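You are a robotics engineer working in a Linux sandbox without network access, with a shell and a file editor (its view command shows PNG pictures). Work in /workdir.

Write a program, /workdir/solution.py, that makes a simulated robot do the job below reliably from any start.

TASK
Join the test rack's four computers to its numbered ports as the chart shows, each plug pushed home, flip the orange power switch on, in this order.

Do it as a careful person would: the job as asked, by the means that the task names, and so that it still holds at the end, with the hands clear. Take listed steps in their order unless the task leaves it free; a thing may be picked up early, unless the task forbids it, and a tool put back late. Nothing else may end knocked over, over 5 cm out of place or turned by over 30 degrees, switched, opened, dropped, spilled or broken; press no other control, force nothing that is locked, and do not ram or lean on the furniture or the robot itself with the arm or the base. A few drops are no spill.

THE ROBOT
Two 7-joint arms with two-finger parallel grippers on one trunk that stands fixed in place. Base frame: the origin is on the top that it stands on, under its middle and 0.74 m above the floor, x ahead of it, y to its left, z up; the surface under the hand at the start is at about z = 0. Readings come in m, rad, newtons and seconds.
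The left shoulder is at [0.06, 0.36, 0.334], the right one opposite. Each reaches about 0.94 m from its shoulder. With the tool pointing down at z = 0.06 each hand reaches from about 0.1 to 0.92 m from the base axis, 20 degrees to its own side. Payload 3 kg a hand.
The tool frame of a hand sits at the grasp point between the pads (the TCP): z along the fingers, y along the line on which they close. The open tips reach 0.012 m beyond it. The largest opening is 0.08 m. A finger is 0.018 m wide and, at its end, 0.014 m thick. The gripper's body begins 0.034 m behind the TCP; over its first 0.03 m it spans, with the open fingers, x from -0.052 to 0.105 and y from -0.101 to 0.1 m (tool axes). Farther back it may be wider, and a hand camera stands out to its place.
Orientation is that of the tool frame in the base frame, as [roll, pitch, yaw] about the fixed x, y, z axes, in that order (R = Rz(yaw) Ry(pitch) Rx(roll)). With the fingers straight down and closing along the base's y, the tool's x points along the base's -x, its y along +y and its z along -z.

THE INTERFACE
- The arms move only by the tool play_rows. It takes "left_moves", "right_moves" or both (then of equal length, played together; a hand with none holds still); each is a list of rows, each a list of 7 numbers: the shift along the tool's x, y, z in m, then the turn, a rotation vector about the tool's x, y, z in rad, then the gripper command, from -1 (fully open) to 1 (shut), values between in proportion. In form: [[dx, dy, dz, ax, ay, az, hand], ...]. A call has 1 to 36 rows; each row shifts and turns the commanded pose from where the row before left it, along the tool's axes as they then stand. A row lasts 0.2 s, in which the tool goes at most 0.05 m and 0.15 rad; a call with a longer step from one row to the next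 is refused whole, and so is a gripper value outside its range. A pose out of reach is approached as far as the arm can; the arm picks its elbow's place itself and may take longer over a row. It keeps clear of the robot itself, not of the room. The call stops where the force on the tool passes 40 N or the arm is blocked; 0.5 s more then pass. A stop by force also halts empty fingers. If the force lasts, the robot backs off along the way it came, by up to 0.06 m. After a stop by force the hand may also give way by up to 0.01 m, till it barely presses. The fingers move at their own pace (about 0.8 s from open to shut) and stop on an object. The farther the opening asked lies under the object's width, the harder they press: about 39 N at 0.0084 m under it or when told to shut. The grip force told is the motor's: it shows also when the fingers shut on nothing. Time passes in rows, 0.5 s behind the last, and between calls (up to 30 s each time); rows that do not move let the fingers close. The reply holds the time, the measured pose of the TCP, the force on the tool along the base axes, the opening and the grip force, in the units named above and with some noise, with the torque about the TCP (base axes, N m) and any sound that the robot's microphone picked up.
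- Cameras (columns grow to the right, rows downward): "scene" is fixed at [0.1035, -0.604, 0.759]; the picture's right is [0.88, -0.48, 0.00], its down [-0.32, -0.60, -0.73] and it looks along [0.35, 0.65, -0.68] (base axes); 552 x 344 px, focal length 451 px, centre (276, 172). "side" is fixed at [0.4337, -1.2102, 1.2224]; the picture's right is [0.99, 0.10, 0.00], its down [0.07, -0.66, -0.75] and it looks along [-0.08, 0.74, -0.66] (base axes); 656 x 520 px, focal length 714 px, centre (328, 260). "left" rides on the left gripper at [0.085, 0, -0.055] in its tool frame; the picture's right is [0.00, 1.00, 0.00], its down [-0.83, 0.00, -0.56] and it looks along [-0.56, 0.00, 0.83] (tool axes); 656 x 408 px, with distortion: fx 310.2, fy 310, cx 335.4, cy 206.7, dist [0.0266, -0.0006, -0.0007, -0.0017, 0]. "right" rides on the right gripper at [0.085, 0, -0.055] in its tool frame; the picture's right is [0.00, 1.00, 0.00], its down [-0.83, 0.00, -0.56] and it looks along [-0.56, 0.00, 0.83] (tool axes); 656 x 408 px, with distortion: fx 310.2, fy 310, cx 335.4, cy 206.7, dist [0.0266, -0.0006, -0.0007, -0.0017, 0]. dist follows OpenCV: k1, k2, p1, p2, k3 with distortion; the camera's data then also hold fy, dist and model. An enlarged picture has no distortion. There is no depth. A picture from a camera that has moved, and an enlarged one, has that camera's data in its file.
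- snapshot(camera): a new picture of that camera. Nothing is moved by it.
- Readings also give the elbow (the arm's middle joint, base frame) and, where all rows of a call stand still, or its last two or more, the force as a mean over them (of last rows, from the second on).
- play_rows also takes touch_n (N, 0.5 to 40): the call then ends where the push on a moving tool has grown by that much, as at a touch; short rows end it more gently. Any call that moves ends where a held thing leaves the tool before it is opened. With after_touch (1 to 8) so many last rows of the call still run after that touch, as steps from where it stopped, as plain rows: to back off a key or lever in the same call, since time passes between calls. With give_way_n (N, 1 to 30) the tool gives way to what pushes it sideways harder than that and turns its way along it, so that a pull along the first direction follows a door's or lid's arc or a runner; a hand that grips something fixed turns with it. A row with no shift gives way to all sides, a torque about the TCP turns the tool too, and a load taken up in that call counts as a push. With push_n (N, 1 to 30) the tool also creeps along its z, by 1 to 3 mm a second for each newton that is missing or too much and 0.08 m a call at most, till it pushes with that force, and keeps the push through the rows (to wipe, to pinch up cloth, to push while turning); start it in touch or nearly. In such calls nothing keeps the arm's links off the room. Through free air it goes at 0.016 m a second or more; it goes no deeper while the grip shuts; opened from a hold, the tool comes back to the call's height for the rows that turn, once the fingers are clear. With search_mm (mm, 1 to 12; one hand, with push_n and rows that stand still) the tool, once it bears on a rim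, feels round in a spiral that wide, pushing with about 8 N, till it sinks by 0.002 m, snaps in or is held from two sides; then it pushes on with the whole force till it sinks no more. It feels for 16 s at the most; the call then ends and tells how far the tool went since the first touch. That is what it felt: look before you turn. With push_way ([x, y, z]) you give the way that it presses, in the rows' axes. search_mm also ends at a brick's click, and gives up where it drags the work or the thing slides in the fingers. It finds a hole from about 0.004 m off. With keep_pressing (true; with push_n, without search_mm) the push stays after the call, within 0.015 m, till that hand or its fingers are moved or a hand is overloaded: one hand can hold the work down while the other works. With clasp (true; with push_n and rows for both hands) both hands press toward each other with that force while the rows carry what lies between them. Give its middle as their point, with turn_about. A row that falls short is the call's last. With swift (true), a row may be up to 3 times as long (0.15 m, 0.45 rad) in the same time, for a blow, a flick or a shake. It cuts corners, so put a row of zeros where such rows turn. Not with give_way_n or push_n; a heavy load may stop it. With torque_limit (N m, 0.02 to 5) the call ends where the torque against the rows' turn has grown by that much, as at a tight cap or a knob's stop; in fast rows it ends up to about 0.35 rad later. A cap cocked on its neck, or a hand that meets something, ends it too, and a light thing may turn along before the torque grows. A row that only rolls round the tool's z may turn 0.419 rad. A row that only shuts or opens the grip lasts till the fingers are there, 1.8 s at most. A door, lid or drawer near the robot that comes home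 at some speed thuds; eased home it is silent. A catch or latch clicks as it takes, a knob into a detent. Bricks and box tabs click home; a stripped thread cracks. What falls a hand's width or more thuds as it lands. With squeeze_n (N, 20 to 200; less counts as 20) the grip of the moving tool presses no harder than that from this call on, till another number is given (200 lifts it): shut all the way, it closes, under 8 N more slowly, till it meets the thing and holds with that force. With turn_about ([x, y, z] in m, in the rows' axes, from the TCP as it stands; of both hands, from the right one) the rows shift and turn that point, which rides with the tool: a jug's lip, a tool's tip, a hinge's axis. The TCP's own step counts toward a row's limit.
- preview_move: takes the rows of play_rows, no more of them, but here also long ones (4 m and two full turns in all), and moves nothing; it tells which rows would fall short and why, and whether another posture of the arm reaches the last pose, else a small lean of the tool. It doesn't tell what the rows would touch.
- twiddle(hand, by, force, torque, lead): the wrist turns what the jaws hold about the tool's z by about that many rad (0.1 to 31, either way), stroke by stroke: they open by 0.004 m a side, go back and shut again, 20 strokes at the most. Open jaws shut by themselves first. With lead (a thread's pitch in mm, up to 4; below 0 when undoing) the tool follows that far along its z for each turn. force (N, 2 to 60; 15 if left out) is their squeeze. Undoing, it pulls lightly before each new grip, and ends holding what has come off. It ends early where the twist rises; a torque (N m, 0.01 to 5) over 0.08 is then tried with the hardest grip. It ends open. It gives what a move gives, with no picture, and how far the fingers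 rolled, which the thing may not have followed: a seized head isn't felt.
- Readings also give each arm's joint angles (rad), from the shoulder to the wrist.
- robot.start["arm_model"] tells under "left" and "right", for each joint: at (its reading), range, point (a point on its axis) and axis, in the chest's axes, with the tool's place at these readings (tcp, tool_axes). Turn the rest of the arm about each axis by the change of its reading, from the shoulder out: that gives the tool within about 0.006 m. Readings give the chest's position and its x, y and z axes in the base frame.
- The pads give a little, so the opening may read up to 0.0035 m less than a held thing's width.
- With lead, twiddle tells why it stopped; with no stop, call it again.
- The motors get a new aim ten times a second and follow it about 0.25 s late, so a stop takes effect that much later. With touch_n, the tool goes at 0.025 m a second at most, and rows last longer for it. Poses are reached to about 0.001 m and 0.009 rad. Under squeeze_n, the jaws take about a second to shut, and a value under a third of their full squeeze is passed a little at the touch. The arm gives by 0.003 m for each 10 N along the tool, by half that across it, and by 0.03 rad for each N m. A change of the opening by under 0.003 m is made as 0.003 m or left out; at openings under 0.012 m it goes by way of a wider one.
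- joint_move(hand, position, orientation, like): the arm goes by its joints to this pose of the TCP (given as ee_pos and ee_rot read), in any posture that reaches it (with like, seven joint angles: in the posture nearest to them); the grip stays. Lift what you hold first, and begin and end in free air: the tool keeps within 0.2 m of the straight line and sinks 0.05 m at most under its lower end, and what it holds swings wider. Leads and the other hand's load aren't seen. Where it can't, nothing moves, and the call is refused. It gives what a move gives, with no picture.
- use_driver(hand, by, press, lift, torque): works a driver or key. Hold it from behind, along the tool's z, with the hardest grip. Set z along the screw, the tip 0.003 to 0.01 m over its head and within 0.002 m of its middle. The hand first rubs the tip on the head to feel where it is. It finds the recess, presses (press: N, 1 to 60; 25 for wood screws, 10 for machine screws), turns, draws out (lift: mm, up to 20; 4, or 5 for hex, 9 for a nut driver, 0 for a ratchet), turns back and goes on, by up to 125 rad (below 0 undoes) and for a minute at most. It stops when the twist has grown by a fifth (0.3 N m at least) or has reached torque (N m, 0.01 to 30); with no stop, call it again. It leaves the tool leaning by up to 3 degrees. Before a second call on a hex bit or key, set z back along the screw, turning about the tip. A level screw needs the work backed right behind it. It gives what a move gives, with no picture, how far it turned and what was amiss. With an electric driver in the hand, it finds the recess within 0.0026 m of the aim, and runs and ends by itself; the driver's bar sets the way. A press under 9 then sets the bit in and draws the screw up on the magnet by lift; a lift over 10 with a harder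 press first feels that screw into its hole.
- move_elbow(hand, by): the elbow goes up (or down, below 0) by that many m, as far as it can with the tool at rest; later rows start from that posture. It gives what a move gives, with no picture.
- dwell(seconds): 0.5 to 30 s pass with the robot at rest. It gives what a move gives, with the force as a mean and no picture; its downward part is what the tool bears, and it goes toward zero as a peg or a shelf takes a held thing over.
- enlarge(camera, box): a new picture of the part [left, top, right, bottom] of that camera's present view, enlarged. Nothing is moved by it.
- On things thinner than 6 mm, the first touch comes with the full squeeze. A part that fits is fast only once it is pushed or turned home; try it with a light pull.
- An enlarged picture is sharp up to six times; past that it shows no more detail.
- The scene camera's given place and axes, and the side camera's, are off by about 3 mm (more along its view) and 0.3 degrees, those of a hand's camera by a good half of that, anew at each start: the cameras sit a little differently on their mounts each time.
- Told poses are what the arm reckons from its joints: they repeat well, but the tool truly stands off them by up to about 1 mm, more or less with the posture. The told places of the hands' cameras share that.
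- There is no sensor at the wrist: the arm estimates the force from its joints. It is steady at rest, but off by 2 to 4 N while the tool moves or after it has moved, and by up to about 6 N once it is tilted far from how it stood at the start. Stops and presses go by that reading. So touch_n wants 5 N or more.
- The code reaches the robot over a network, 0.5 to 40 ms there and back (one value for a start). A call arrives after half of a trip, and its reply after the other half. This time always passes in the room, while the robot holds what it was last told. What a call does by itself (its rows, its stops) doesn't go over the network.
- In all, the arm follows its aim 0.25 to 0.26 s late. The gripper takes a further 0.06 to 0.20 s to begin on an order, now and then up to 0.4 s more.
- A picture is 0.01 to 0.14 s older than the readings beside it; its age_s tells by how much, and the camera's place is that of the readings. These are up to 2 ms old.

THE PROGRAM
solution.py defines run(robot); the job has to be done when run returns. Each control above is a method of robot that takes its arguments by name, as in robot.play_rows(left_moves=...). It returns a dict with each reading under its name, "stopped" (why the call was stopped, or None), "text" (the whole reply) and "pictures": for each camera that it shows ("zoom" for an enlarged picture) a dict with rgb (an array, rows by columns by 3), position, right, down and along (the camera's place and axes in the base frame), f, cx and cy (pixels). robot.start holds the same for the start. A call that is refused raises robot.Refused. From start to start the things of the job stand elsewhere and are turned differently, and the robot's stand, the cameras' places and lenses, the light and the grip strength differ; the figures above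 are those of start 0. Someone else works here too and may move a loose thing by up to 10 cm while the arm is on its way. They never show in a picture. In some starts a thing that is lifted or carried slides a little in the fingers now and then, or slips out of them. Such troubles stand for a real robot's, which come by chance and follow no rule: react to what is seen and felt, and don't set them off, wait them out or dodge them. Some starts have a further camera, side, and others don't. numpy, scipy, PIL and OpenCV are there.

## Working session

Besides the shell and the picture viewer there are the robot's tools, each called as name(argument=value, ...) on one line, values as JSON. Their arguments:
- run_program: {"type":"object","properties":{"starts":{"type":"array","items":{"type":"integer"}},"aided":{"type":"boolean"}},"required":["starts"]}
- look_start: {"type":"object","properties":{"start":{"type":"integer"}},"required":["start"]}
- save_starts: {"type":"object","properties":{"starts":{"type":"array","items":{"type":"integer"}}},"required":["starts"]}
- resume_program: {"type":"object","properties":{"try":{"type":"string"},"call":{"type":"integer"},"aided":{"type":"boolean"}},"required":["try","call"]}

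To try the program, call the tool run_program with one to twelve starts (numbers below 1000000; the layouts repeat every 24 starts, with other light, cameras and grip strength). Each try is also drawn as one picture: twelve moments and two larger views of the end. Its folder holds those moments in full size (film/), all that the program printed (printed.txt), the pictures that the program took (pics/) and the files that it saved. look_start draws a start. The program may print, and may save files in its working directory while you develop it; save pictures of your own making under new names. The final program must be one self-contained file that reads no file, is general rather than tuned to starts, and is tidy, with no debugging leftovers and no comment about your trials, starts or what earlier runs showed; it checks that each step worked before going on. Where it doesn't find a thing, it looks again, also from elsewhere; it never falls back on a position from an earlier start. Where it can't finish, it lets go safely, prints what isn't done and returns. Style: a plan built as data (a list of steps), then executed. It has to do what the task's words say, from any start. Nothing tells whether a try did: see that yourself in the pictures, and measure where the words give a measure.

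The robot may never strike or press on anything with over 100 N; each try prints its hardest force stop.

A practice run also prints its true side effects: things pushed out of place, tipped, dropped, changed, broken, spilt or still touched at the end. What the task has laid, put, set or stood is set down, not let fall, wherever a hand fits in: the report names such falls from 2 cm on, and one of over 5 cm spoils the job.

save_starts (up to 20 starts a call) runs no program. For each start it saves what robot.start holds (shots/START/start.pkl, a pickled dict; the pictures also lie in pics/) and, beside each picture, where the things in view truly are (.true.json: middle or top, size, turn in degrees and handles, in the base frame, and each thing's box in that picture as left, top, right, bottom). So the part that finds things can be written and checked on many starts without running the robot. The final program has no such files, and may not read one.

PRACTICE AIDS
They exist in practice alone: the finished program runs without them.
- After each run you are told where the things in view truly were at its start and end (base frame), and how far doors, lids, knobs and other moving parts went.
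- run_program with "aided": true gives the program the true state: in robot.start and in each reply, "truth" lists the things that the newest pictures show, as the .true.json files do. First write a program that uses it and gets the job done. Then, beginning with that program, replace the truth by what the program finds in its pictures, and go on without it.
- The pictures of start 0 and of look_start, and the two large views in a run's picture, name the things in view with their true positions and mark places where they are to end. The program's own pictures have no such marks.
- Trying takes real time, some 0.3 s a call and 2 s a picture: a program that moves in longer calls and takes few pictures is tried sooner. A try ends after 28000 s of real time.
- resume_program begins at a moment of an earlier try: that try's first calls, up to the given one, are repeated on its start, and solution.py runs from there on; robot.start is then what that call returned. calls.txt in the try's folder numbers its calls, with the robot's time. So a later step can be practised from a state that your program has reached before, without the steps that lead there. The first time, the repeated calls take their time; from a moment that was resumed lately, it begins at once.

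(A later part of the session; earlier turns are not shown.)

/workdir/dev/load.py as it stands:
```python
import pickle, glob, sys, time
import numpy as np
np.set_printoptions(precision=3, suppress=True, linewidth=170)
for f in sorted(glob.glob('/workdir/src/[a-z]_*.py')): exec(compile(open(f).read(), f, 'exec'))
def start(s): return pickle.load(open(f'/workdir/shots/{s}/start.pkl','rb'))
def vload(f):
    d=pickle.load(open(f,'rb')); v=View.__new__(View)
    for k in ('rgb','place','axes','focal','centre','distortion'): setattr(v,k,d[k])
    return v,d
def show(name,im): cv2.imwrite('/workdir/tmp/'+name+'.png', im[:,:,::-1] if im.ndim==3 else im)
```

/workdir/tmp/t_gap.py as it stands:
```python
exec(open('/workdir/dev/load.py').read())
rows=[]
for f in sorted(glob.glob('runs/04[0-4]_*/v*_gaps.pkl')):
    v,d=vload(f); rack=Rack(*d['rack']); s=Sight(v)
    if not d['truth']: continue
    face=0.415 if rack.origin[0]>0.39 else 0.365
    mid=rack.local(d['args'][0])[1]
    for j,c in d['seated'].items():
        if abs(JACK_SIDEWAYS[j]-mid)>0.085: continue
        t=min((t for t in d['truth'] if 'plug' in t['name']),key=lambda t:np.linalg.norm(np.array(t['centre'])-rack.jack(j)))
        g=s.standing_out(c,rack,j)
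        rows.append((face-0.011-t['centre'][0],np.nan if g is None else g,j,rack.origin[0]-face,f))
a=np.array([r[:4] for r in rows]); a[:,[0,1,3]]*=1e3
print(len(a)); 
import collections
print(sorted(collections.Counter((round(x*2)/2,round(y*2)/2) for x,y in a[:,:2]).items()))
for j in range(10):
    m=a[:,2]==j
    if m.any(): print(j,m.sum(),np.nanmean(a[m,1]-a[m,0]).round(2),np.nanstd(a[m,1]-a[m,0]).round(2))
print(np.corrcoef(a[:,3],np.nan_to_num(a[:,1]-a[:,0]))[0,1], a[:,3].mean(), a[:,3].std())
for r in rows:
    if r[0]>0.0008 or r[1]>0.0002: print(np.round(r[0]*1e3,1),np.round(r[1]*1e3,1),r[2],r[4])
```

View /workdir/tmp/m.png

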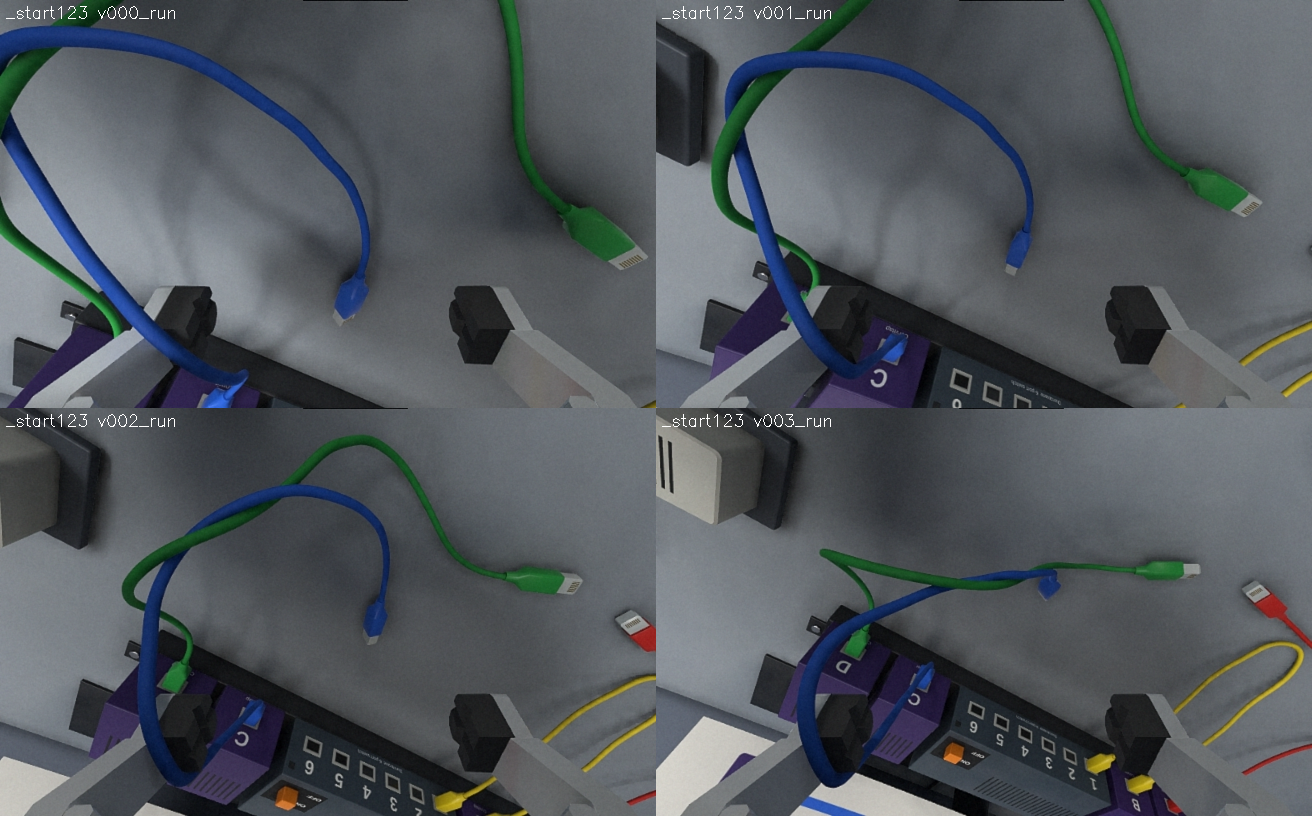

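```bash
cd /workdir && sed -i "s#runs/04\[0-4\]_\*/v\*_gaps.pkl#runs/04[0-7]_*/v*_gaps.pkl#" tmp/t_gap.py && python tmp/t_gap.py | grep -v "^0.0 0.5\|^0.0 1.0\|^-1.0 0.5\|^-1.0 1.0" | cut -c1-700; grep -h -A8 "> push_again" runs/045_*/log.txt | cut -c1-170 | head -60
```

```text
380
> push_again 0 0.0015
  952 r play_ 305.6 65.3 189.6 F 2 1 2 w18.9  
  955 r joint 353.4 172.4 168.7 F 0 -1 2 w18.9 [0.4, 0.5, 0.7, 2.0, -0.4, 0.7, -0.2] 
  957 r joint 376.9 225.8 158.5 F 0 0 2 w18.9 [0.6, 0.6, 0.5, 1.8, -0.4, 0.8, -1.0] 
  959 r joint 400.3 280.2 88.6 F -1 -1 2 w18.9 [0.9, 0.9, 0.3, 1.4, -0.3, 0.9, -1.9] 
  962 r play_ 400.8 279.7 58.6 F -0 1 3 w18.9  
  962 r play_ 400.3 280.4 58.7 F -1 2 3 w13.0  
  968 r play_ 400.7 280.6 59.2 F -2 0 3 w13.0  STOP stopped in row 3 (right hand): it sank and bears again, or is held from two sides; the commanded pose is now t the rig
  968 r play_ 400.8 280.6 59.2 F -1 0 3 w18.0  
--
> push_again 0 0.0015
  528 r play_ 305.0 65.6 189.7 F -0 -1 -1 w19.2  
  531 r joint 352.5 173.7 169.9 F -1 0 -2 w19.2 [0.3, 0.5, 0.8, 2.0, -0.4, 0.7, -0.2] 
  533 r joint 376.1 226.9 158.5 F 1 -2 -1 w19.2 [0.6, 0.6, 0.5, 1.8, -0.4, 0.8, -1.0] 
  535 r joint 400.0 280.9 88.2 F -0 1 -0 w19.2 [0.9, 0.9, 0.3, 1.4, -0.3, 0.9, -1.9] 
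  537 r play_ 400.7 280.6 58.8 F 2 1 0 w19.2  
  538 r play_ 400.4 281.1 58.8 F 0 3 -0 w13.1  
  551 r play_ 400.7 281.6 59.2 F -0 0 -1 w13.1  STOP stopped in row 3 (right hand): it sank and bears again, or is held from two sides; the commanded pose is now t the ri
  552 r play_ 400.7 281.6 59.2 F 0 -0 -1 w17.9  
--
> push_again 0 0.0015
  1002 r play_ 305.3 64.1 189.6 F -1 1 1 w19.0  
  1005 r joint 353.3 171.3 168.6 F -0 1 2 w19.0 [0.3, 0.5, 0.8, 2.0, -0.4, 0.7, -0.2] 
  1006 r joint 377.3 225.5 158.6 F -3 -1 2 w19.0 [0.6, 0.6, 0.5, 1.8, -0.4, 0.8, -1.0] 
  1008 r joint 400.9 278.5 88.5 F -2 -1 2 w19.0 [0.9, 0.9, 0.3, 1.5, -0.3, 0.9, -1.9] 
  1011 r play_ 401.6 278.9 58.5 F -2 1 3 w19.0  
  1012 r play_ 401.2 280.3 58.7 F -2 4 2 w13.2  
  1017 r play_ 401.6 280.4 59.1 F -2 0 2 w13.2  STOP stopped in row 3 (right hand): it sank and bears again, or is held from two sides; the commanded pose is now t the ri
  1018 r play_ 401.6 280.4 59.2 F -1 1 1 w18.2  
--
> push_again 7 0.0020
  737 r play_ 304.1 14.6 189.7 F -1 -0 2 w18.9  
  738 r joint 399.2 -65.2 88.4 F -1 0 2 w18.9 [0.4, 0.2, 0.3, 2.6, -0.3, 0.3, 0.9] 
  741 r play_ 399.6 -64.9 58.7 F 1 -1 1 w18.9  
  742 r play_ 399.5 -64.9 58.6 F 0 -1 2 w13.0  
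  750 r play_ 402.4 -65.4 59.3 F -2 -0 1 w13.0  STOP stopped in row 3 (right hand): it sank and bears again, or is held from two sides; the commanded pose is now t the ri
  752 r play_ 402.5 -65.4 59.3 F 0 -0 1 w18.1  
  753 r play_ 402.6 -66.1 80.9 F -0 0 1 w18.1  
  754 r play_ 378.1 -65.2 86.3 F 1 1 1 w18.1  Traceback (most recent call last):
  File "/workdir/tmp/t_gap.py", line 16, in <module>
    print(sorted(collections.Counter((round(x*2)/2,round(y*2)/2) for x,y in a[:,:2]).items()))
                 ~~~~~~~~~~~~~~~~~~~^^^^^^^^^^^^^^^^^^^^^^^^^^^^^^^^^^^^^^^^^^^^^^^^
    self.update(iterable, **kwds)
    ~~~~~~~~~~~^^^^^^^^^^^^^^^^^^
    _count_elements(self, iterable)
    ~~~~~~~~~~~~~~~^^^^^^^^^^^^^^^^
  File "/workdir/tmp/t_gap.py", line 16, in <genexpr>
    print(sorted(collections.Counter((round(x*2)/2,round(y*2)/2) for x,y in a[:,:2]).items()))
                                                   ~~~~~^^^^^
ValueError: cannot convert float NaN to integer
```

```bash
cd /workdir && wc -l src/* && cat src/g_job.py
```

```text
  122 src/a_head.py
  250 src/b_arm.py
  112 src/c_view.py
  159 src/d_rack.py
  248 src/e_plug.py
  108 src/f_room.py
  149 src/f_tidy.py
  599 src/g_job.py
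 1747 total


class Job:
    """What is known of the bench, and the steps that work on it."""

    def __init__(self, robot):
        readings = dict(robot.start)
        self.arms = [Arm(robot, readings, side) for side in ("right", "left")]
        self.arm, self.rack, self.sight = self.arms[0], None, None
        self.wiring, self.seated, self.pushed_again = {}, {}, set()
        self.set_down_at, self.roll_sense = None, {}
        self.failures = 0

    @property
    def room(self):
        if self.rack is None:
            return Room(Rack(np.array([0.38, 0.0, 0.0]), 0.0), known=False)
        return Room(self.rack, self.seated)

    def use(self, arm):
        if arm is not self.arm:
            self.park()
            self.arm = arm

    def park(self, arm=None):
        arm = arm or self.arm
        arm.travel(np.array([0.45, 0.36 * arm.linkage.sign, 0.5]), tool_axes(0), self.room)

    def get_ready(self):
        """Lift both hands over the chart, behind which the fingers may hang, and only then draw them back."""
        for arm in self.arms:
            arm.line(np.r_[arm.place[:2], max(arm.place[2], 0.44)])
            arm.line(np.r_[0.44, arm.place[1:]], step=0.04)
            arm.calibrate()
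        self.park(self.arms[1])

    # Looking

    def locate_rack(self):
        """Search for the rack, then measure it from both sides and from the middle."""
        arm, self.rack = self.arm, None
        for sideways in (0.05, 0.15, -0.05, 0.25):
            arm.travel(np.array([0.29, sideways, 0.17]), tool_axes(0, 0.25), self.room)
            view = arm.look()
            self.rack = find_rack(view)
            if self.rack:
                break
        else:
            raise Trouble("the rack's jacks are not to be seen")
        shots = [((arm.place, arm.axes), self.rack.spot_jacks(view))]
        for depth, sideways, height in ((-0.1, 0.14, 0.125), (-0.1, -0.14, 0.125), (-0.14, 0, 0.2)):
            self.face_rack(depth, sideways, height)
            shots.append(((arm.place, arm.axes), self.rack.spot_jacks(arm.look())))
        self.rack = fit_rack(self.rack, arm.camera, shots)

    def face_rack(self, depth, sideways, height):
        self.arm.travel(self.rack.point(depth, sideways, height), tool_axes(self.rack.heading, 0.25), self.room)
        self.arm.set_opening(0.08)

    def read_wiring(self):
        """Read the rack's labels and find them at the ends of the chart's lines; list short links first."""
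        arm, rack, labels = self.arm, self.rack, []
        self.face_rack(-0.125, 0, 0.17 + 0.01 * self.failures)
        for jacks in (COMPUTER_JACKS[:2], PORT_JACKS, COMPUTER_JACKS[2:]):
            view = arm.look_closer(rack.point(0, JACK_SIDEWAYS[list(jacks)].mean(), 0.058), 240)
            labels += [rack_label(view, rack, jack) for jack in jacks]
        sideways, height = ((-0.04, 0.45), (-0.12, 0.47), (0.04, 0.47), (-0.04, 0.5))[self.failures % 4]
        arm.travel(rack.point(-0.055, sideways, height), tool_axes(rack.heading, 0.35), self.room)
        wiring = read_chart(arm.look(), rack, labels)
        self.wiring = dict(sorted(wiring.items(), key=lambda lead: np.ptp(JACK_SIDEWAYS[list(lead[1])])))

    def look_down(self, depth, sideways):
        self.arm.travel(self.rack.point(depth, sideways, 0.27), tool_axes(self.rack.heading, -0.42), self.room)
        self.arm.set_opening(0.08)
        return Sight(self.arm.look())

    def loose_plugs(self, colours):
        """Look down on the table, from several places if need be, till the loose plugs of those colours show."""
        wanted = sum(2 - list(self.seated.values()).count(colour) for colour in colours)
        best = (-1, None, [])
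        self.let_go()
        for lookout in np.roll(LOOKOUTS, -self.failures, 0):
            sight = self.look_down(*lookout)
            plugs = sight.plugs(self.rack, self.seated)
            best = max(best, (sum(plug.colour in colours for plug in plugs), sight, plugs), key=lambda item: item[0])
            if best[0] >= wanted:
                break
        _, self.sight, plugs = best
        return sorted(plugs, key=lambda plug: -self.rack.local(plug.place)[0])

    def check_height(self, plug):
        """Look at a plug from both sides, and correct its pose if it hangs on a lead, off the table."""
        fitted = fit_in_space(plug, [self.sight, *(self.look_down(*lookout) for lookout in LOOKOUTS[1:3])])
        if fitted.hangs and fitted.score > 0.7:
            plug.place, plug.heading = fitted.place, fitted.heading

    # Moving loose plugs

    def make_room(self):
        """Draw away the plugs that lie so near the rack that the hand cannot take them."""
        for _ in range(20):
            plugs = self.loose_plugs(self.wiring)
            near = [plug for plug in plugs if near_rack(plug, self.room)]
            if not near:
                return
            if not self.tidy(plugs, dict.fromkeys(near, 1.0)):
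                raise Trouble(f"the fingers cannot get at a {near[0].colour} plug")

    def tidy(self, plugs, burdens, needed=None, keep_clear=NOWHERE):
        """Make one move toward a better order; burdens tell what it costs to leave a plug. Tells whether it did."""
        options = [[Move(burdens.get(plug, 0), plug, plug), *self.moves(plug, plugs, keep_clear)] for plug in plugs]
        for _ in range(12):
            move = next_move(options, needed)
            if move is None:
                break
            if self.push(move.stroke) if move.stroke else self.carry(move.plug, move.result, plugs):
                return True
            for other in options[plugs.index(move.plug)][1:]:
                other.cost += (np.linalg.norm(other.result.place - move.result.place) < 0.025
                               and bool(other.stroke) == bool(move.stroke))
        return False

    def moves(self, plug, plugs, keep_clear):
        """The ways to move a plug; barred places, those points, loops to come, the arms and cables cost more."""
        room, leads, plain = self.room, list(self.wiring.values()), GRASPS[0]
        penalty, shoulders = least_penalty(plug, plugs, room), [arm.linkage.shoulder for arm in self.arms]
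        awkward = penalty > (5 if plug.hangs else 0.45) or np.hypot(*plug.place[:2]) < 0.15
        moves = [*(carries(plug, self.rack, penalty) if penalty < np.inf else ()),
                 *(pushes(plug, plugs, room) if awkward else ())]
        loops = np.vstack([NOWHERE, *map(self.rack.loop_area, leads[:leads.index(self.wiring[plug.colour])])])
        cables = plug.cables[np.min([other.distance(plug.cables, 0.12) for other in plugs], 0) > 0.006]
        for move in moves:
            move.cost += (0.4 * (room.clearance(*plain.pose(move.result), plain.opening) < 0.008)
                          + 0.45 * move.result.touches(keep_clear) + 0.02 * move.result.touches(loops)
                          + 5 * max(0, 0.245 - level_gap(shoulders, move.result.place))
                          + min(0.08, 0.005 * np.sum(move.result.distance(cables) < 0.014)))
        return [move for move in moves if all(np.linalg.norm(move.result.place - self.rack.jack(jack)) < LEAD_SPAN
                                              for jack in self.wiring[plug.colour] if jack in self.seated)]

    def easiest(self, first, last, penalty, arms=None, limit=np.inf):
        """(cost, arm, postures) of the easiest way from one pose to another; none over the limit is sought."""
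        ways = []
        for arm in arms or self.arms:
            extra = penalty + 2 * (arm.side == "left") + 0.5 * (arm is not self.arm)
            cost, postures = arm.linkage.chain(first, last, limit - extra)
            ways.append((cost + extra, arm, postures))
        return min(ways, key=lambda way: way[0])

    def push(self, stroke):
        """Make a stroke with the hand either way round; tells whether an arm can."""
        ways = []
        for spin in (0, np.pi):
            first, last = [(place, axes @ turn(spin * UP)) for place, axes in (stroke.first, stroke.last)]
            if min(self.room.clearance(*pose, 0) for pose in (first, last)) > 0.001:
                ways.append((*self.easiest(first, last, spin / 4), replace(stroke, first=first, last=last)))
        cost, arm, postures, stroke = min(ways, key=lambda way: way[0], default=[np.inf] * 4)
        if cost < HARDEST_WAY:
            self.use(arm)
            self.draw_back(stroke, postures[0])
        return cost < HARDEST_WAY

    def draw_back(self, stroke, posture):
        arm, (first, axes), (last, last_axes) = self.arm, stroke.first, stroke.last
        back = (last - first) * [1, 1, 0] / np.linalg.norm((last - first)[:2])
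        arm.set_opening(0)
        arm.travel(raised(first + 0.02 * back), axes, self.room, like=posture)
        if not (arm.lower(first + 0.014 * UP) and arm.lower(first)):
            if not stroke.on_top or arm.place[2] > first[2] + 0.012:
                raise Trouble("something is in the fingers' way")
            arm.line(arm.aim - 0.002 * UP)
            last, last_axes = arm.aim + 0.024 * back, axes
        arm.line(last, last_axes, step=0.005, touch_n=15)
        arm.line(arm.aim - 0.004 * back + 0.004 * UP)
        arm.line(raised(arm.aim))

    def carry(self, plug, goal, plugs):
        """Carry a plug low over the table; tells whether an arm can."""
        way = self.best_way(plug, plugs, lambda grasp: grasp.pose(goal), limit=HARDEST_WAY)
        if way:
            self.take(plug, *way, lift=0.02)
            place, axes = self.set_down_at = way[2].pose(goal)
            self.arm.line(place + (plug.over_table + 0.02) * UP, axes, step=0.005, touch_n=8)
            self.set_down(np.r_[self.arm.aim[:2], place[2]])
        return bool(way)

    def tow(self, plug, plugs):
        """Pinch a plug's cable, and draw the plug away from the rack by it; tells whether an arm can."""
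        distance = self.rack.local(plug.place)[0] - WORK_DEPTHS[1] + 0.01
        for hold in self.sight.along_cable(plug) if distance > 0.02 else ():
            goal = hold.shifted(0.004 * UP - distance * self.rack.inward)
            way = self.best_way(hold, plugs, lambda grasp: grasp.pose(goal), limit=HARDEST_WAY / 2)
            if way:
                self.reach_over(hold, *way)
                self.close_on(hold, way[2])
                self.arm.line(way[2].pose(goal)[0], step=0.005, touch_n=8)
                self.set_down(self.arm.aim)
                return True
        return False

    def best_way(self, plug, plugs, goal, arms=None, limit=np.inf):
        """The easiest way to take a plug to the pose that goal gives for a grasp: (arm, postures, grasp) or None."""
        def search(grasps, limit):
            best, tried = None, set()
            for penalty, grasp in grasps:
                kind, last = (grasp.skew, grasp.tilt, grasp.roll, grasp.camera_ahead), goal(grasp)
                if penalty + 0.8 < limit and kind not in tried and last is not None:
                    tried.add(kind)
                    cost, arm, postures = self.easiest(grasp.pose(plug), last, penalty, arms, limit - 0.3)
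                    if cost < limit:
                        best, limit = (arm, postures, grasp), cost
            return best

        possible = possible_grasps(plug, plugs, self.room)
        other_view = [item for item in possible if item[1].camera_ahead and self.failures % 2]
        return search(other_view, min(limit, HARDEST_WAY)) or search(possible, limit)

    def reach_over(self, plug, arm, postures, grasp):
        self.use(arm)
        place, axes = grasp.pose(plug)
        arm.set_opening(grasp.opening)
        arm.travel(raised(place), axes, self.room, like=postures[0])

    def close_on(self, plug, grasp):
        arm, (place, axes) = self.arm, grasp.pose(plug)
        if not (arm.lower(place + 0.03 * UP, axes) and arm.lower(place)):
            raise Trouble(f"something is in the fingers' way at the {plug.colour} plug")
        self.set_down_at = arm.place - max(0, plug.over_table) * UP, axes
        arm.set_opening(0)

    def take(self, plug, arm, postures, grasp, lift=0.058):
        """Grip a plug by its sides, slip it from under any lead, and lift it."""
        self.reach_over(plug, arm, postures, grasp)
        seen = plug if plug.hangs else self.look_again(plug, grasp)
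        self.close_on(seen, grasp)
        place, axes = grasp.pose(seen)
        if seen.covered and lift > 0.03:
            arm.line(place + 0.004 * UP)
            ways_back = [arm.aim - length * level(seen.heading) for length in (0.04, 0.03, 0.02)]
            back = next((end for end in ways_back if self.room.clearance(end, axes, PLUG_WIDTH) > 0.002), arm.aim)
            arm.line(back, step=0.005, touch_n=8)
        arm.line(np.r_[arm.aim[:2], place[2] + lift], step=0.012)
        if not 0.006 < arm.opening < 0.019:
            raise Trouble(f"the {plug.colour} plug is not held well")

    def look_again(self, plug, grasp):
        """The plug as it shows from close above, where it still lies so that this grasp has room."""
        plugs = Sight(self.arm.look()).plugs(self.rack, self.seated, [plug])
        seen = next((other for other in plugs if other.colour == plug.colour
                     and np.linalg.norm(other.place - plug.place) < 0.008
                     and abs(wrapped(other.heading - plug.heading)) < 0.3), None)
        if seen is None or min(grasp.margins(seen, [other for other in plugs if other.score > 0.85], self.room)) < 0:
            raise Trouble(f"the {plug.colour} plug does not lie as it was seen")
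        return seen

    def set_down(self, place):
        arm = self.arm
        arm.lower(place)
        self.set_down_at = None
        arm.set_opening(arm.opening + 0.008)
        arm.line(arm.aim + 0.014 * UP)
        arm.set_opening(0.036)

    def let_go(self):
        """Set a held plug down on its place, or open fingers that lost it and may hook a lead; lift the hand."""
        arm = self.arm
        if self.set_down_at is not None and arm.opening > 0.002:
            place, axes = self.set_down_at
            arm.line(raised(arm.aim), step=0.01)
            try:
                arm.travel(raised(place), axes, self.room, slack=0.015)
            except Trouble:
                depth, sideways, _ = self.rack.local(arm.aim)
                place = self.rack.point(min(depth, WORK_DEPTHS[1]), sideways, place[2])
                arm.line(raised(place))
            self.set_down(place)
        elif self.set_down_at is not None:
            arm.set_opening(0.018)
        self.set_down_at = None
        if arm.place[2] < CARRY_HEIGHT - 0.003:
            arm.line(raised(arm.aim), step=0.01)

    # Plugging in

    def hand_at(self, jack, grasp, depth, height):
        return self.rack.point(depth, JACK_SIDEWAYS[jack], height), grasp.axes(self.rack.heading)
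< truncated lines 296-322 >
...nd other.touches(loop))
                       for other in plugs if count + self.failures < 3}
            cramped = not way or least_penalty(plug, plugs, self.room, True) > 2 + count
            if stubborn or not way:
                burdens[plug] = 0.5 + near_rack(plug, self.room)
            elif cramped:
                burdens[plug] = 0.04 * min(10, least_penalty(plug, [], self.room, True))
            if (cramped or any(burdens.values())) and self.tidy(plugs, burdens, plug if cramped else None, loop):
                continue
            way = way or self.way_to(jack, plug, plugs, np.inf)
            if not way:
                break
            return plug, plugs, way
        raise Trouble(f"the hand cannot take a {colour} plug")

    def plug_in_early(self, colour, jack):
        """Plug in an end that lies ready, unless that disturbs other leads or bars the way to a plug."""
        plugs = self.loose_plugs(self.wiring)
        own, plug = [plug for plug in plugs if plug.colour == colour], self.end_for(colour, jack, plugs)
        room, lane = Room(self.rack, [*self.seated, jack]), self.rack.jack(jack) - 0.05 * self.rack.inward
        barred = any(other.distance(lane) < 0.03 or not any(move.cost < 0.25 for move in pushes(other, [], room))
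                     for other in plugs if other is not plug and near_rack(other, room))
        if len(own) == 2 and self.sight.lies_on_top(*own) and not barred and not self.failures:
            way = self.way_to(jack, plug, plugs, limit=4.5)
            if way:
                self.bring(jack, plug, plugs, way)

    def plug_in(self, colour, jack):
        if any(arm.heard_pop for arm in self.arms):
            self.review_jacks()
        for _ in range(7):
            if jack not in self.seated:
                self.bring(jack, *self.choose_plug(colour, jack))
        if jack not in self.seated:
            raise Trouble(f"the {colour} plug does not come to lie with its contacts up")

    def bring(self, jack, plug, plugs, way):
        """Take a plug to its jack and insert it; one whose contacts are not on top is turned over instead."""
        arm, postures, grasp = way
        self.take(plug, *way)
        on_edge = arm.opening < FLAT_WIDTHS[0]
        held = None if on_edge else self.present(plug.colour, jack, grasp, postures[1])
        if held:
            self.insert(plug.colour, jack, *held)
            return
        spot = open_spot(plug, plugs, self.rack)
        self.set_down_at = self.set_down_at[0] + (spot - plug.place) * [1, 1, 0], self.set_down_at[1]
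        plugs = self.loose_plugs([plug.colour])
        plug = min(plugs, key=lambda other: (other.colour != plug.colour, np.linalg.norm(other.place - spot)))
        if on_edge or plug.colour not in self.roll_sense:
            self.roll_sense[plug.colour] = self.contacts_side(plug)
        self.turn_over(plug, plugs, spot, self.roll_sense[plug.colour])

    def present(self, colour, jack, grasp, posture):
        """Hold the plug before its jack and see how it sits: its middle and axes, or None if it is rolled."""
        arm, axes, above_plug = self.arm, self.rack.axes, self.set_down_at[0][2] - PLUG_HEIGHT / 2
        arm.travel(*self.hand_at(jack, grasp, -STAND_OFF, CARRY_HEIGHT), self.room, slack=0.015, like=posture)
        arm.line(*self.hand_at(jack, grasp, -STAND_OFF, JACK_HEIGHT + above_plug))
        arm.rest()
        if arm.opening < 0.006:
            raise Trouble(f"the {colour} plug has slipped out of the fingers")
        middle = arm.place + (0.008 * np.sin(grasp.tilt) - grasp.ahead) * self.rack.inward - above_plug * UP
        view = arm.look_closer(middle, 300)
        held = held_plug(view, colour, middle, axes)
        if held is None and arm.opening > FLAT_WIDTHS[1]:
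            return None
        if held is None and Sight(view).likeness(colour, middle[None], axes[None])[0] > 0.85:
            return (middle, axes) if shows_gold(view, middle, axes) else None
        pitch = np.inf if held is None else abs(held[1][2, 0])
        if pitch > 0.2 + 0.05 * self.failures or abs(held[0][2] - middle[2]) > 0.008 + 0.02 * pitch:
            raise Trouble(f"the {colour} plug does not sit in the fingers as it should")
        return held

    def turn_over(self, plug, plugs, spot, sense):
        """Roll a plug a quarter turn, which twists its cable, and let it down as far rolled as the hand can."""
        heading = self.rack.heading
        way = self.best_way(plug, plugs, lambda grasp: (
            (raised(spot), grasp.axes(heading)) if grasp.ahead < 0.005 else None), [self.arms[sense > 0]])
        if not way:
            raise Trouble(f"the {plug.colour} plug cannot be turned over")
        arm, postures, grasp = way
        self.take(plug, *way)
        arm.travel(raised(spot), grasp.axes(heading), self.room, slack=0.015, like=postures[1])
        for roll, gap in ((0.5, 0.05), (1.0, 0.035), (1.55, 0.03), (1.0, 0.03), (0.62, 0.025)):
            arm.line(*rolled_pose(spot, heading, grasp, sense * roll, gap))
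        arm.line(arm.aim - 0.015 * UP, step=0.005, touch_n=8)
        self.set_down_at = None
        arm.set_opening(0.04)
        arm.line(arm.aim - 0.02 * arm.aim_axes[:, 2] + 0.03 * UP)
        arm.line(arm.aim + 0.02 * UP, grasp.axes(heading))

    def contacts_side(self, plug):
        """Look at one flank of a plug's nose: 1 if its contacts face left, else -1."""
        arm, poses = self.arm, []
        for side, heading in product((1, -1), (plug.heading, plug.heading + np.pi)):
            pose = plug.points(CONTACTS[0], 0.13 * side) + 0.055 * level(heading) + 0.12 * UP, tool_axes(heading, -0.42)
            poses.append((min((cost for cost, _ in arm.linkage.postures(*pose)), default=np.inf), side, pose))
        _, side, pose = min(poses, key=lambda item: item[0])
        arm.travel(*pose, self.room)
        view = arm.look_closer(plug.place, 180)
        return side if shows_gold(view, Sight(view).fit(plug).place - 0.003 * UP, turn(plug.heading * UP)) else -side

    def insert(self, colour, jack, middle, plug_axes):
        """Line the held plug up with the jack and push it home; one that does not latch is drawn out again."""
        arm, rack = self.arm, self.rack
        nose = arm.axes.T @ (middle + NOSE_TIP * plug_axes[:, 0] - arm.place)
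        error = turn_between(plug_axes, rack.axes)
        for share in np.linspace(1, 0, 11):
            axes = turn(share * error) @ arm.axes
            place = rack.jack(jack) - axes @ nose
            if ((1 - share) * np.linalg.norm(error) < 0.06
                    and Room(rack).clearance(place + SEATED_DEPTH * rack.inward, axes, PLUG_WIDTH) > 0):
                break
        else:
            raise Trouble(f"the {colour} plug sits badly in the fingers")
        arm.line(place - 0.02 * rack.inward, axes, step=0.01)
        arm.line(place - 0.005 * rack.inward, step=0.008)
        arm.latched = False
        try:
            arm.line(place + 0.004 * rack.inward, step=0.002, touch_n=7)
            home = self.push_home(nose)
        except Trouble:
            home = arm.latched
        for _ in range(3):
            if not home and self.depth_of(nose) > -0.01:
                arm.line(arm.aim - (self.depth_of(nose) + 0.02) * rack.inward, step=0.002)
        if self.depth_of(nose) <= -0.01:
            raise Trouble(f"the {colour} plug did not go home")
        self.seated[jack] = colour
        self.release()

    def depth_of(self, nose):
        """How far a point that rides with the tool is behind the rack's face."""
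        return self.rack.local(self.arm.place + self.arm.axes @ nose)[0]

    def push_home(self, nose):
        """Push the held plug, harder and rocking if need be; tells whether its latch has snapped in."""
        arm, rack = self.arm, self.rack
        inward = (arm.axes.T @ rack.inward).tolist()
        arm.rest(3, push_n=22, search_mm=4, push_way=inward)
        if not arm.latched:
            arm.rest(3, push_n=30, search_mm=5, push_way=inward)
        for axis, step in ((rack.left, 0.02), (UP, 0.01)):
            if not arm.latched and self.depth_of(nose) > 0.003:
                spin = step * arm.axes.T @ axis
                arm.play([[0, 0, 0, *(sign * spin).tolist(), arm.grip] for sign in [-1] * 4 + [1] * 8 + [-1] * 4],
                         push_n=24, push_way=inward, turn_about=nose.tolist())
                arm.rest(3, push_n=24, search_mm=1, push_way=inward)
        return arm.latched and self.depth_of(nose) > SEATED_DEPTH / 2

    def release(self):
        """Open round a plug that sits in its jack, and leave it upward."""
        arm, self.set_down_at = self.arm, None
        arm.set_opening(0.018)
        arm.line(arm.aim + 0.022 * UP, step=0.008)
        arm.line(arm.aim - 0.025 * self.rack.inward + 0.005 * UP)

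    def review_jacks(self):
        """See how far each plug is from being home; a jack counts as empty again if no picture shows its plug."""
        arm, rack, gaps = self.arm, self.rack, {}
        for depth, sideways, height in ((-0.11, 0, 0.19), (-0.06, 0.08, 0.2), (-0.06, -0.08, 0.2)):
            self.face_rack(depth, sideways, height)
            for jacks in (COMPUTER_JACKS[:2], PORT_JACKS, COMPUTER_JACKS[2:]):
                doubtful = [jack for jack in jacks if jack in self.seated and gaps.get(jack, np.inf) > HOME_GAP]
                if doubtful:
                    middle = rack.point(-0.015, JACK_SIDEWAYS[list(jacks)].mean(), JACK_HEIGHT)
                    sight = Sight(arm.look_closer(middle, 240))
                    seen = {jack: sight.standing_out(self.seated[jack], rack, jack) for jack in doubtful}
                    gaps.update({jack: gap for jack, gap in seen.items() if gap is not None})
            if all(gaps.get(jack, np.inf) <= HOME_GAP for jack in self.seated):
                break
        self.seated = {jack: self.seated[jack] for jack in gaps}
        for arm in self.arms:
            arm.heard_pop = False
        return gaps

    def check_plugs(self):
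        """See that every plug is home; push in again or plug in anew those that are not."""
        for colour, jacks in self.wiring.items():
            for jack in jacks:
                self.plug_in(colour, jack)
        gaps = self.review_jacks()
        if len(self.seated) < 2 * len(self.wiring):
            raise Trouble("a plug has come out")
        for jack, gap in gaps.items():
            if gap > (HOME_GAP if jack in self.pushed_again else SURE_GAP):
                self.pushed_again.add(jack)
                self.push_again(jack, gap)
                raise Trouble(f"a {self.seated[jack]} plug was not home")

    def push_again(self, jack, gap):
        """Grip a plug that stands out of its jack, and push it home."""
        nose = self.rack.point(SEATED_DEPTH - gap, JACK_SIDEWAYS[jack], JACK_HEIGHT)
        place = nose - 0.026 * self.rack.inward + 0.0105 * UP
        poses = [(place, tool_axes(self.rack.heading, 0.05) @ turn(spin * UP)) for spin in (0, np.pi)]
        _, arm, _, axes = min(((*self.easiest(pose, pose, 0), pose[1]) for pose in poses), key=lambda way: way[0])
        self.use(arm)
        arm.set_opening(0.019)
        arm.travel(place + 0.03 * UP, axes, self.room)
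        arm.line(place, step=0.003, touch_n=7)
        arm.set_opening(0)
        arm.latched = gap <= HOME_GAP
        try:
            self.push_home(arm.axes.T @ (nose - arm.place))
        finally:
            self.release()

    # The switch

    def spot_switch(self):
        """Depth and sideways place of the orange knob on the rack's top."""
        rack, size, scale = self.rack, (500, 160), 5e-4
        self.arm.travel(rack.point(-0.04, 0, 0.24), tool_axes(rack.heading, -0.1), self.room)
        self.arm.set_opening(0.08)
        view, middle = self.arm.look(), rack.point(0.04, 0, SWITCH_TOP - 0.005)
        top = view.flatten(view.rgb.astype(np.float32), middle, -rack.left, -rack.inward, size, scale)
        hue, saturation, _ = cv2.split(cv2.cvtColor(cv2.GaussianBlur(top, (0, 0), 2), cv2.COLOR_RGB2HSV))
        knob = np.argwhere((abs(hue - 26) < 14) & (saturation > 0.5))
        if len(knob) < 200:
            raise Trouble("the orange switch is not to be seen")
        row, column = (np.median(knob, 0) - np.array(size[::-1]) / 2) * scale
        return rack.local(middle - column * rack.left - row * rack.inward)[:2]

    def switch_on(self):
        """Slide the orange switch over with the shut fingers, and see that it has gone over."""
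        arm, rack = self.arm, self.rack
        depth, sideways = self.spot_switch()
        if depth < SWITCH_MIDWAY:
            arm.set_opening(0)
            arm.travel(rack.point(depth - 0.026, sideways, 0.135), tool_axes(rack.heading), self.room)
            arm.line(rack.point(depth - 0.024, sideways, RACK_TOP + 0.0155), step=0.008, touch_n=8)
            arm.line(arm.aim + 0.029 * rack.inward, step=0.003, touch_n=12)
            arm.line(arm.aim - 0.006 * rack.inward + 0.04 * UP)
            if self.spot_switch()[0] < SWITCH_MIDWAY:
                raise Trouble("the switch has not gone over")


@dataclass
class Step:
    name: str
    action: callable
    arguments: tuple = ()
    can_wait: bool = False


def preparation(job):
    return [Step("get ready", job.get_ready), Step("locate the rack", job.locate_rack),
            Step("read the chart", job.read_wiring)]


def patching(job):
    """All computers' ends first: a lead with a loose end stays out to the side, off the other plugs."""
    ends = [Step(f"plug the {colour} lead into its {end}", job.plug_in, (colour, jacks[number]))
            for number, end in enumerate(("computer", "port")) for colour, jacks in job.wiring.items()]
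    early = [replace(step, action=job.plug_in_early) for step in reversed(ends[2:4])]
    first_round = [replace(step, can_wait=True) for step in (*early, Step("make room", job.make_room), *ends)]
    return [*first_round, *ends, Step("check the plugs", job.check_plugs), Step("switch on", job.switch_on)]


def attempt(job, step):
    """Do one step, trying again after trouble; tells whether it was done."""
    for job.failures in range(ATTEMPTS):
        try:
            step.action(*step.arguments)
            return True
        except SETBACKS as trouble:
            print(f"{step.name}: {trouble}")
        try:
            job.let_go()
        except Trouble as trouble:
            print(f"letting go: {trouble}")
    return False


def execute(job, steps):
    """Do the steps in turn; returns those that are left undone."""
    for number, step in enumerate(steps):
        if not attempt(job, step) and not step.can_wait:
            return steps[number:]
    return []


def run(robot):
    job = Job(robot)
    undone = execute(job, preparation(job)) or execute(job, patching(job))
    undone += execute(job, [Step("move the hand clear", job.park)])
    if undone:
        print("Not done:", "; ".join(step.name for step in undone))
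```

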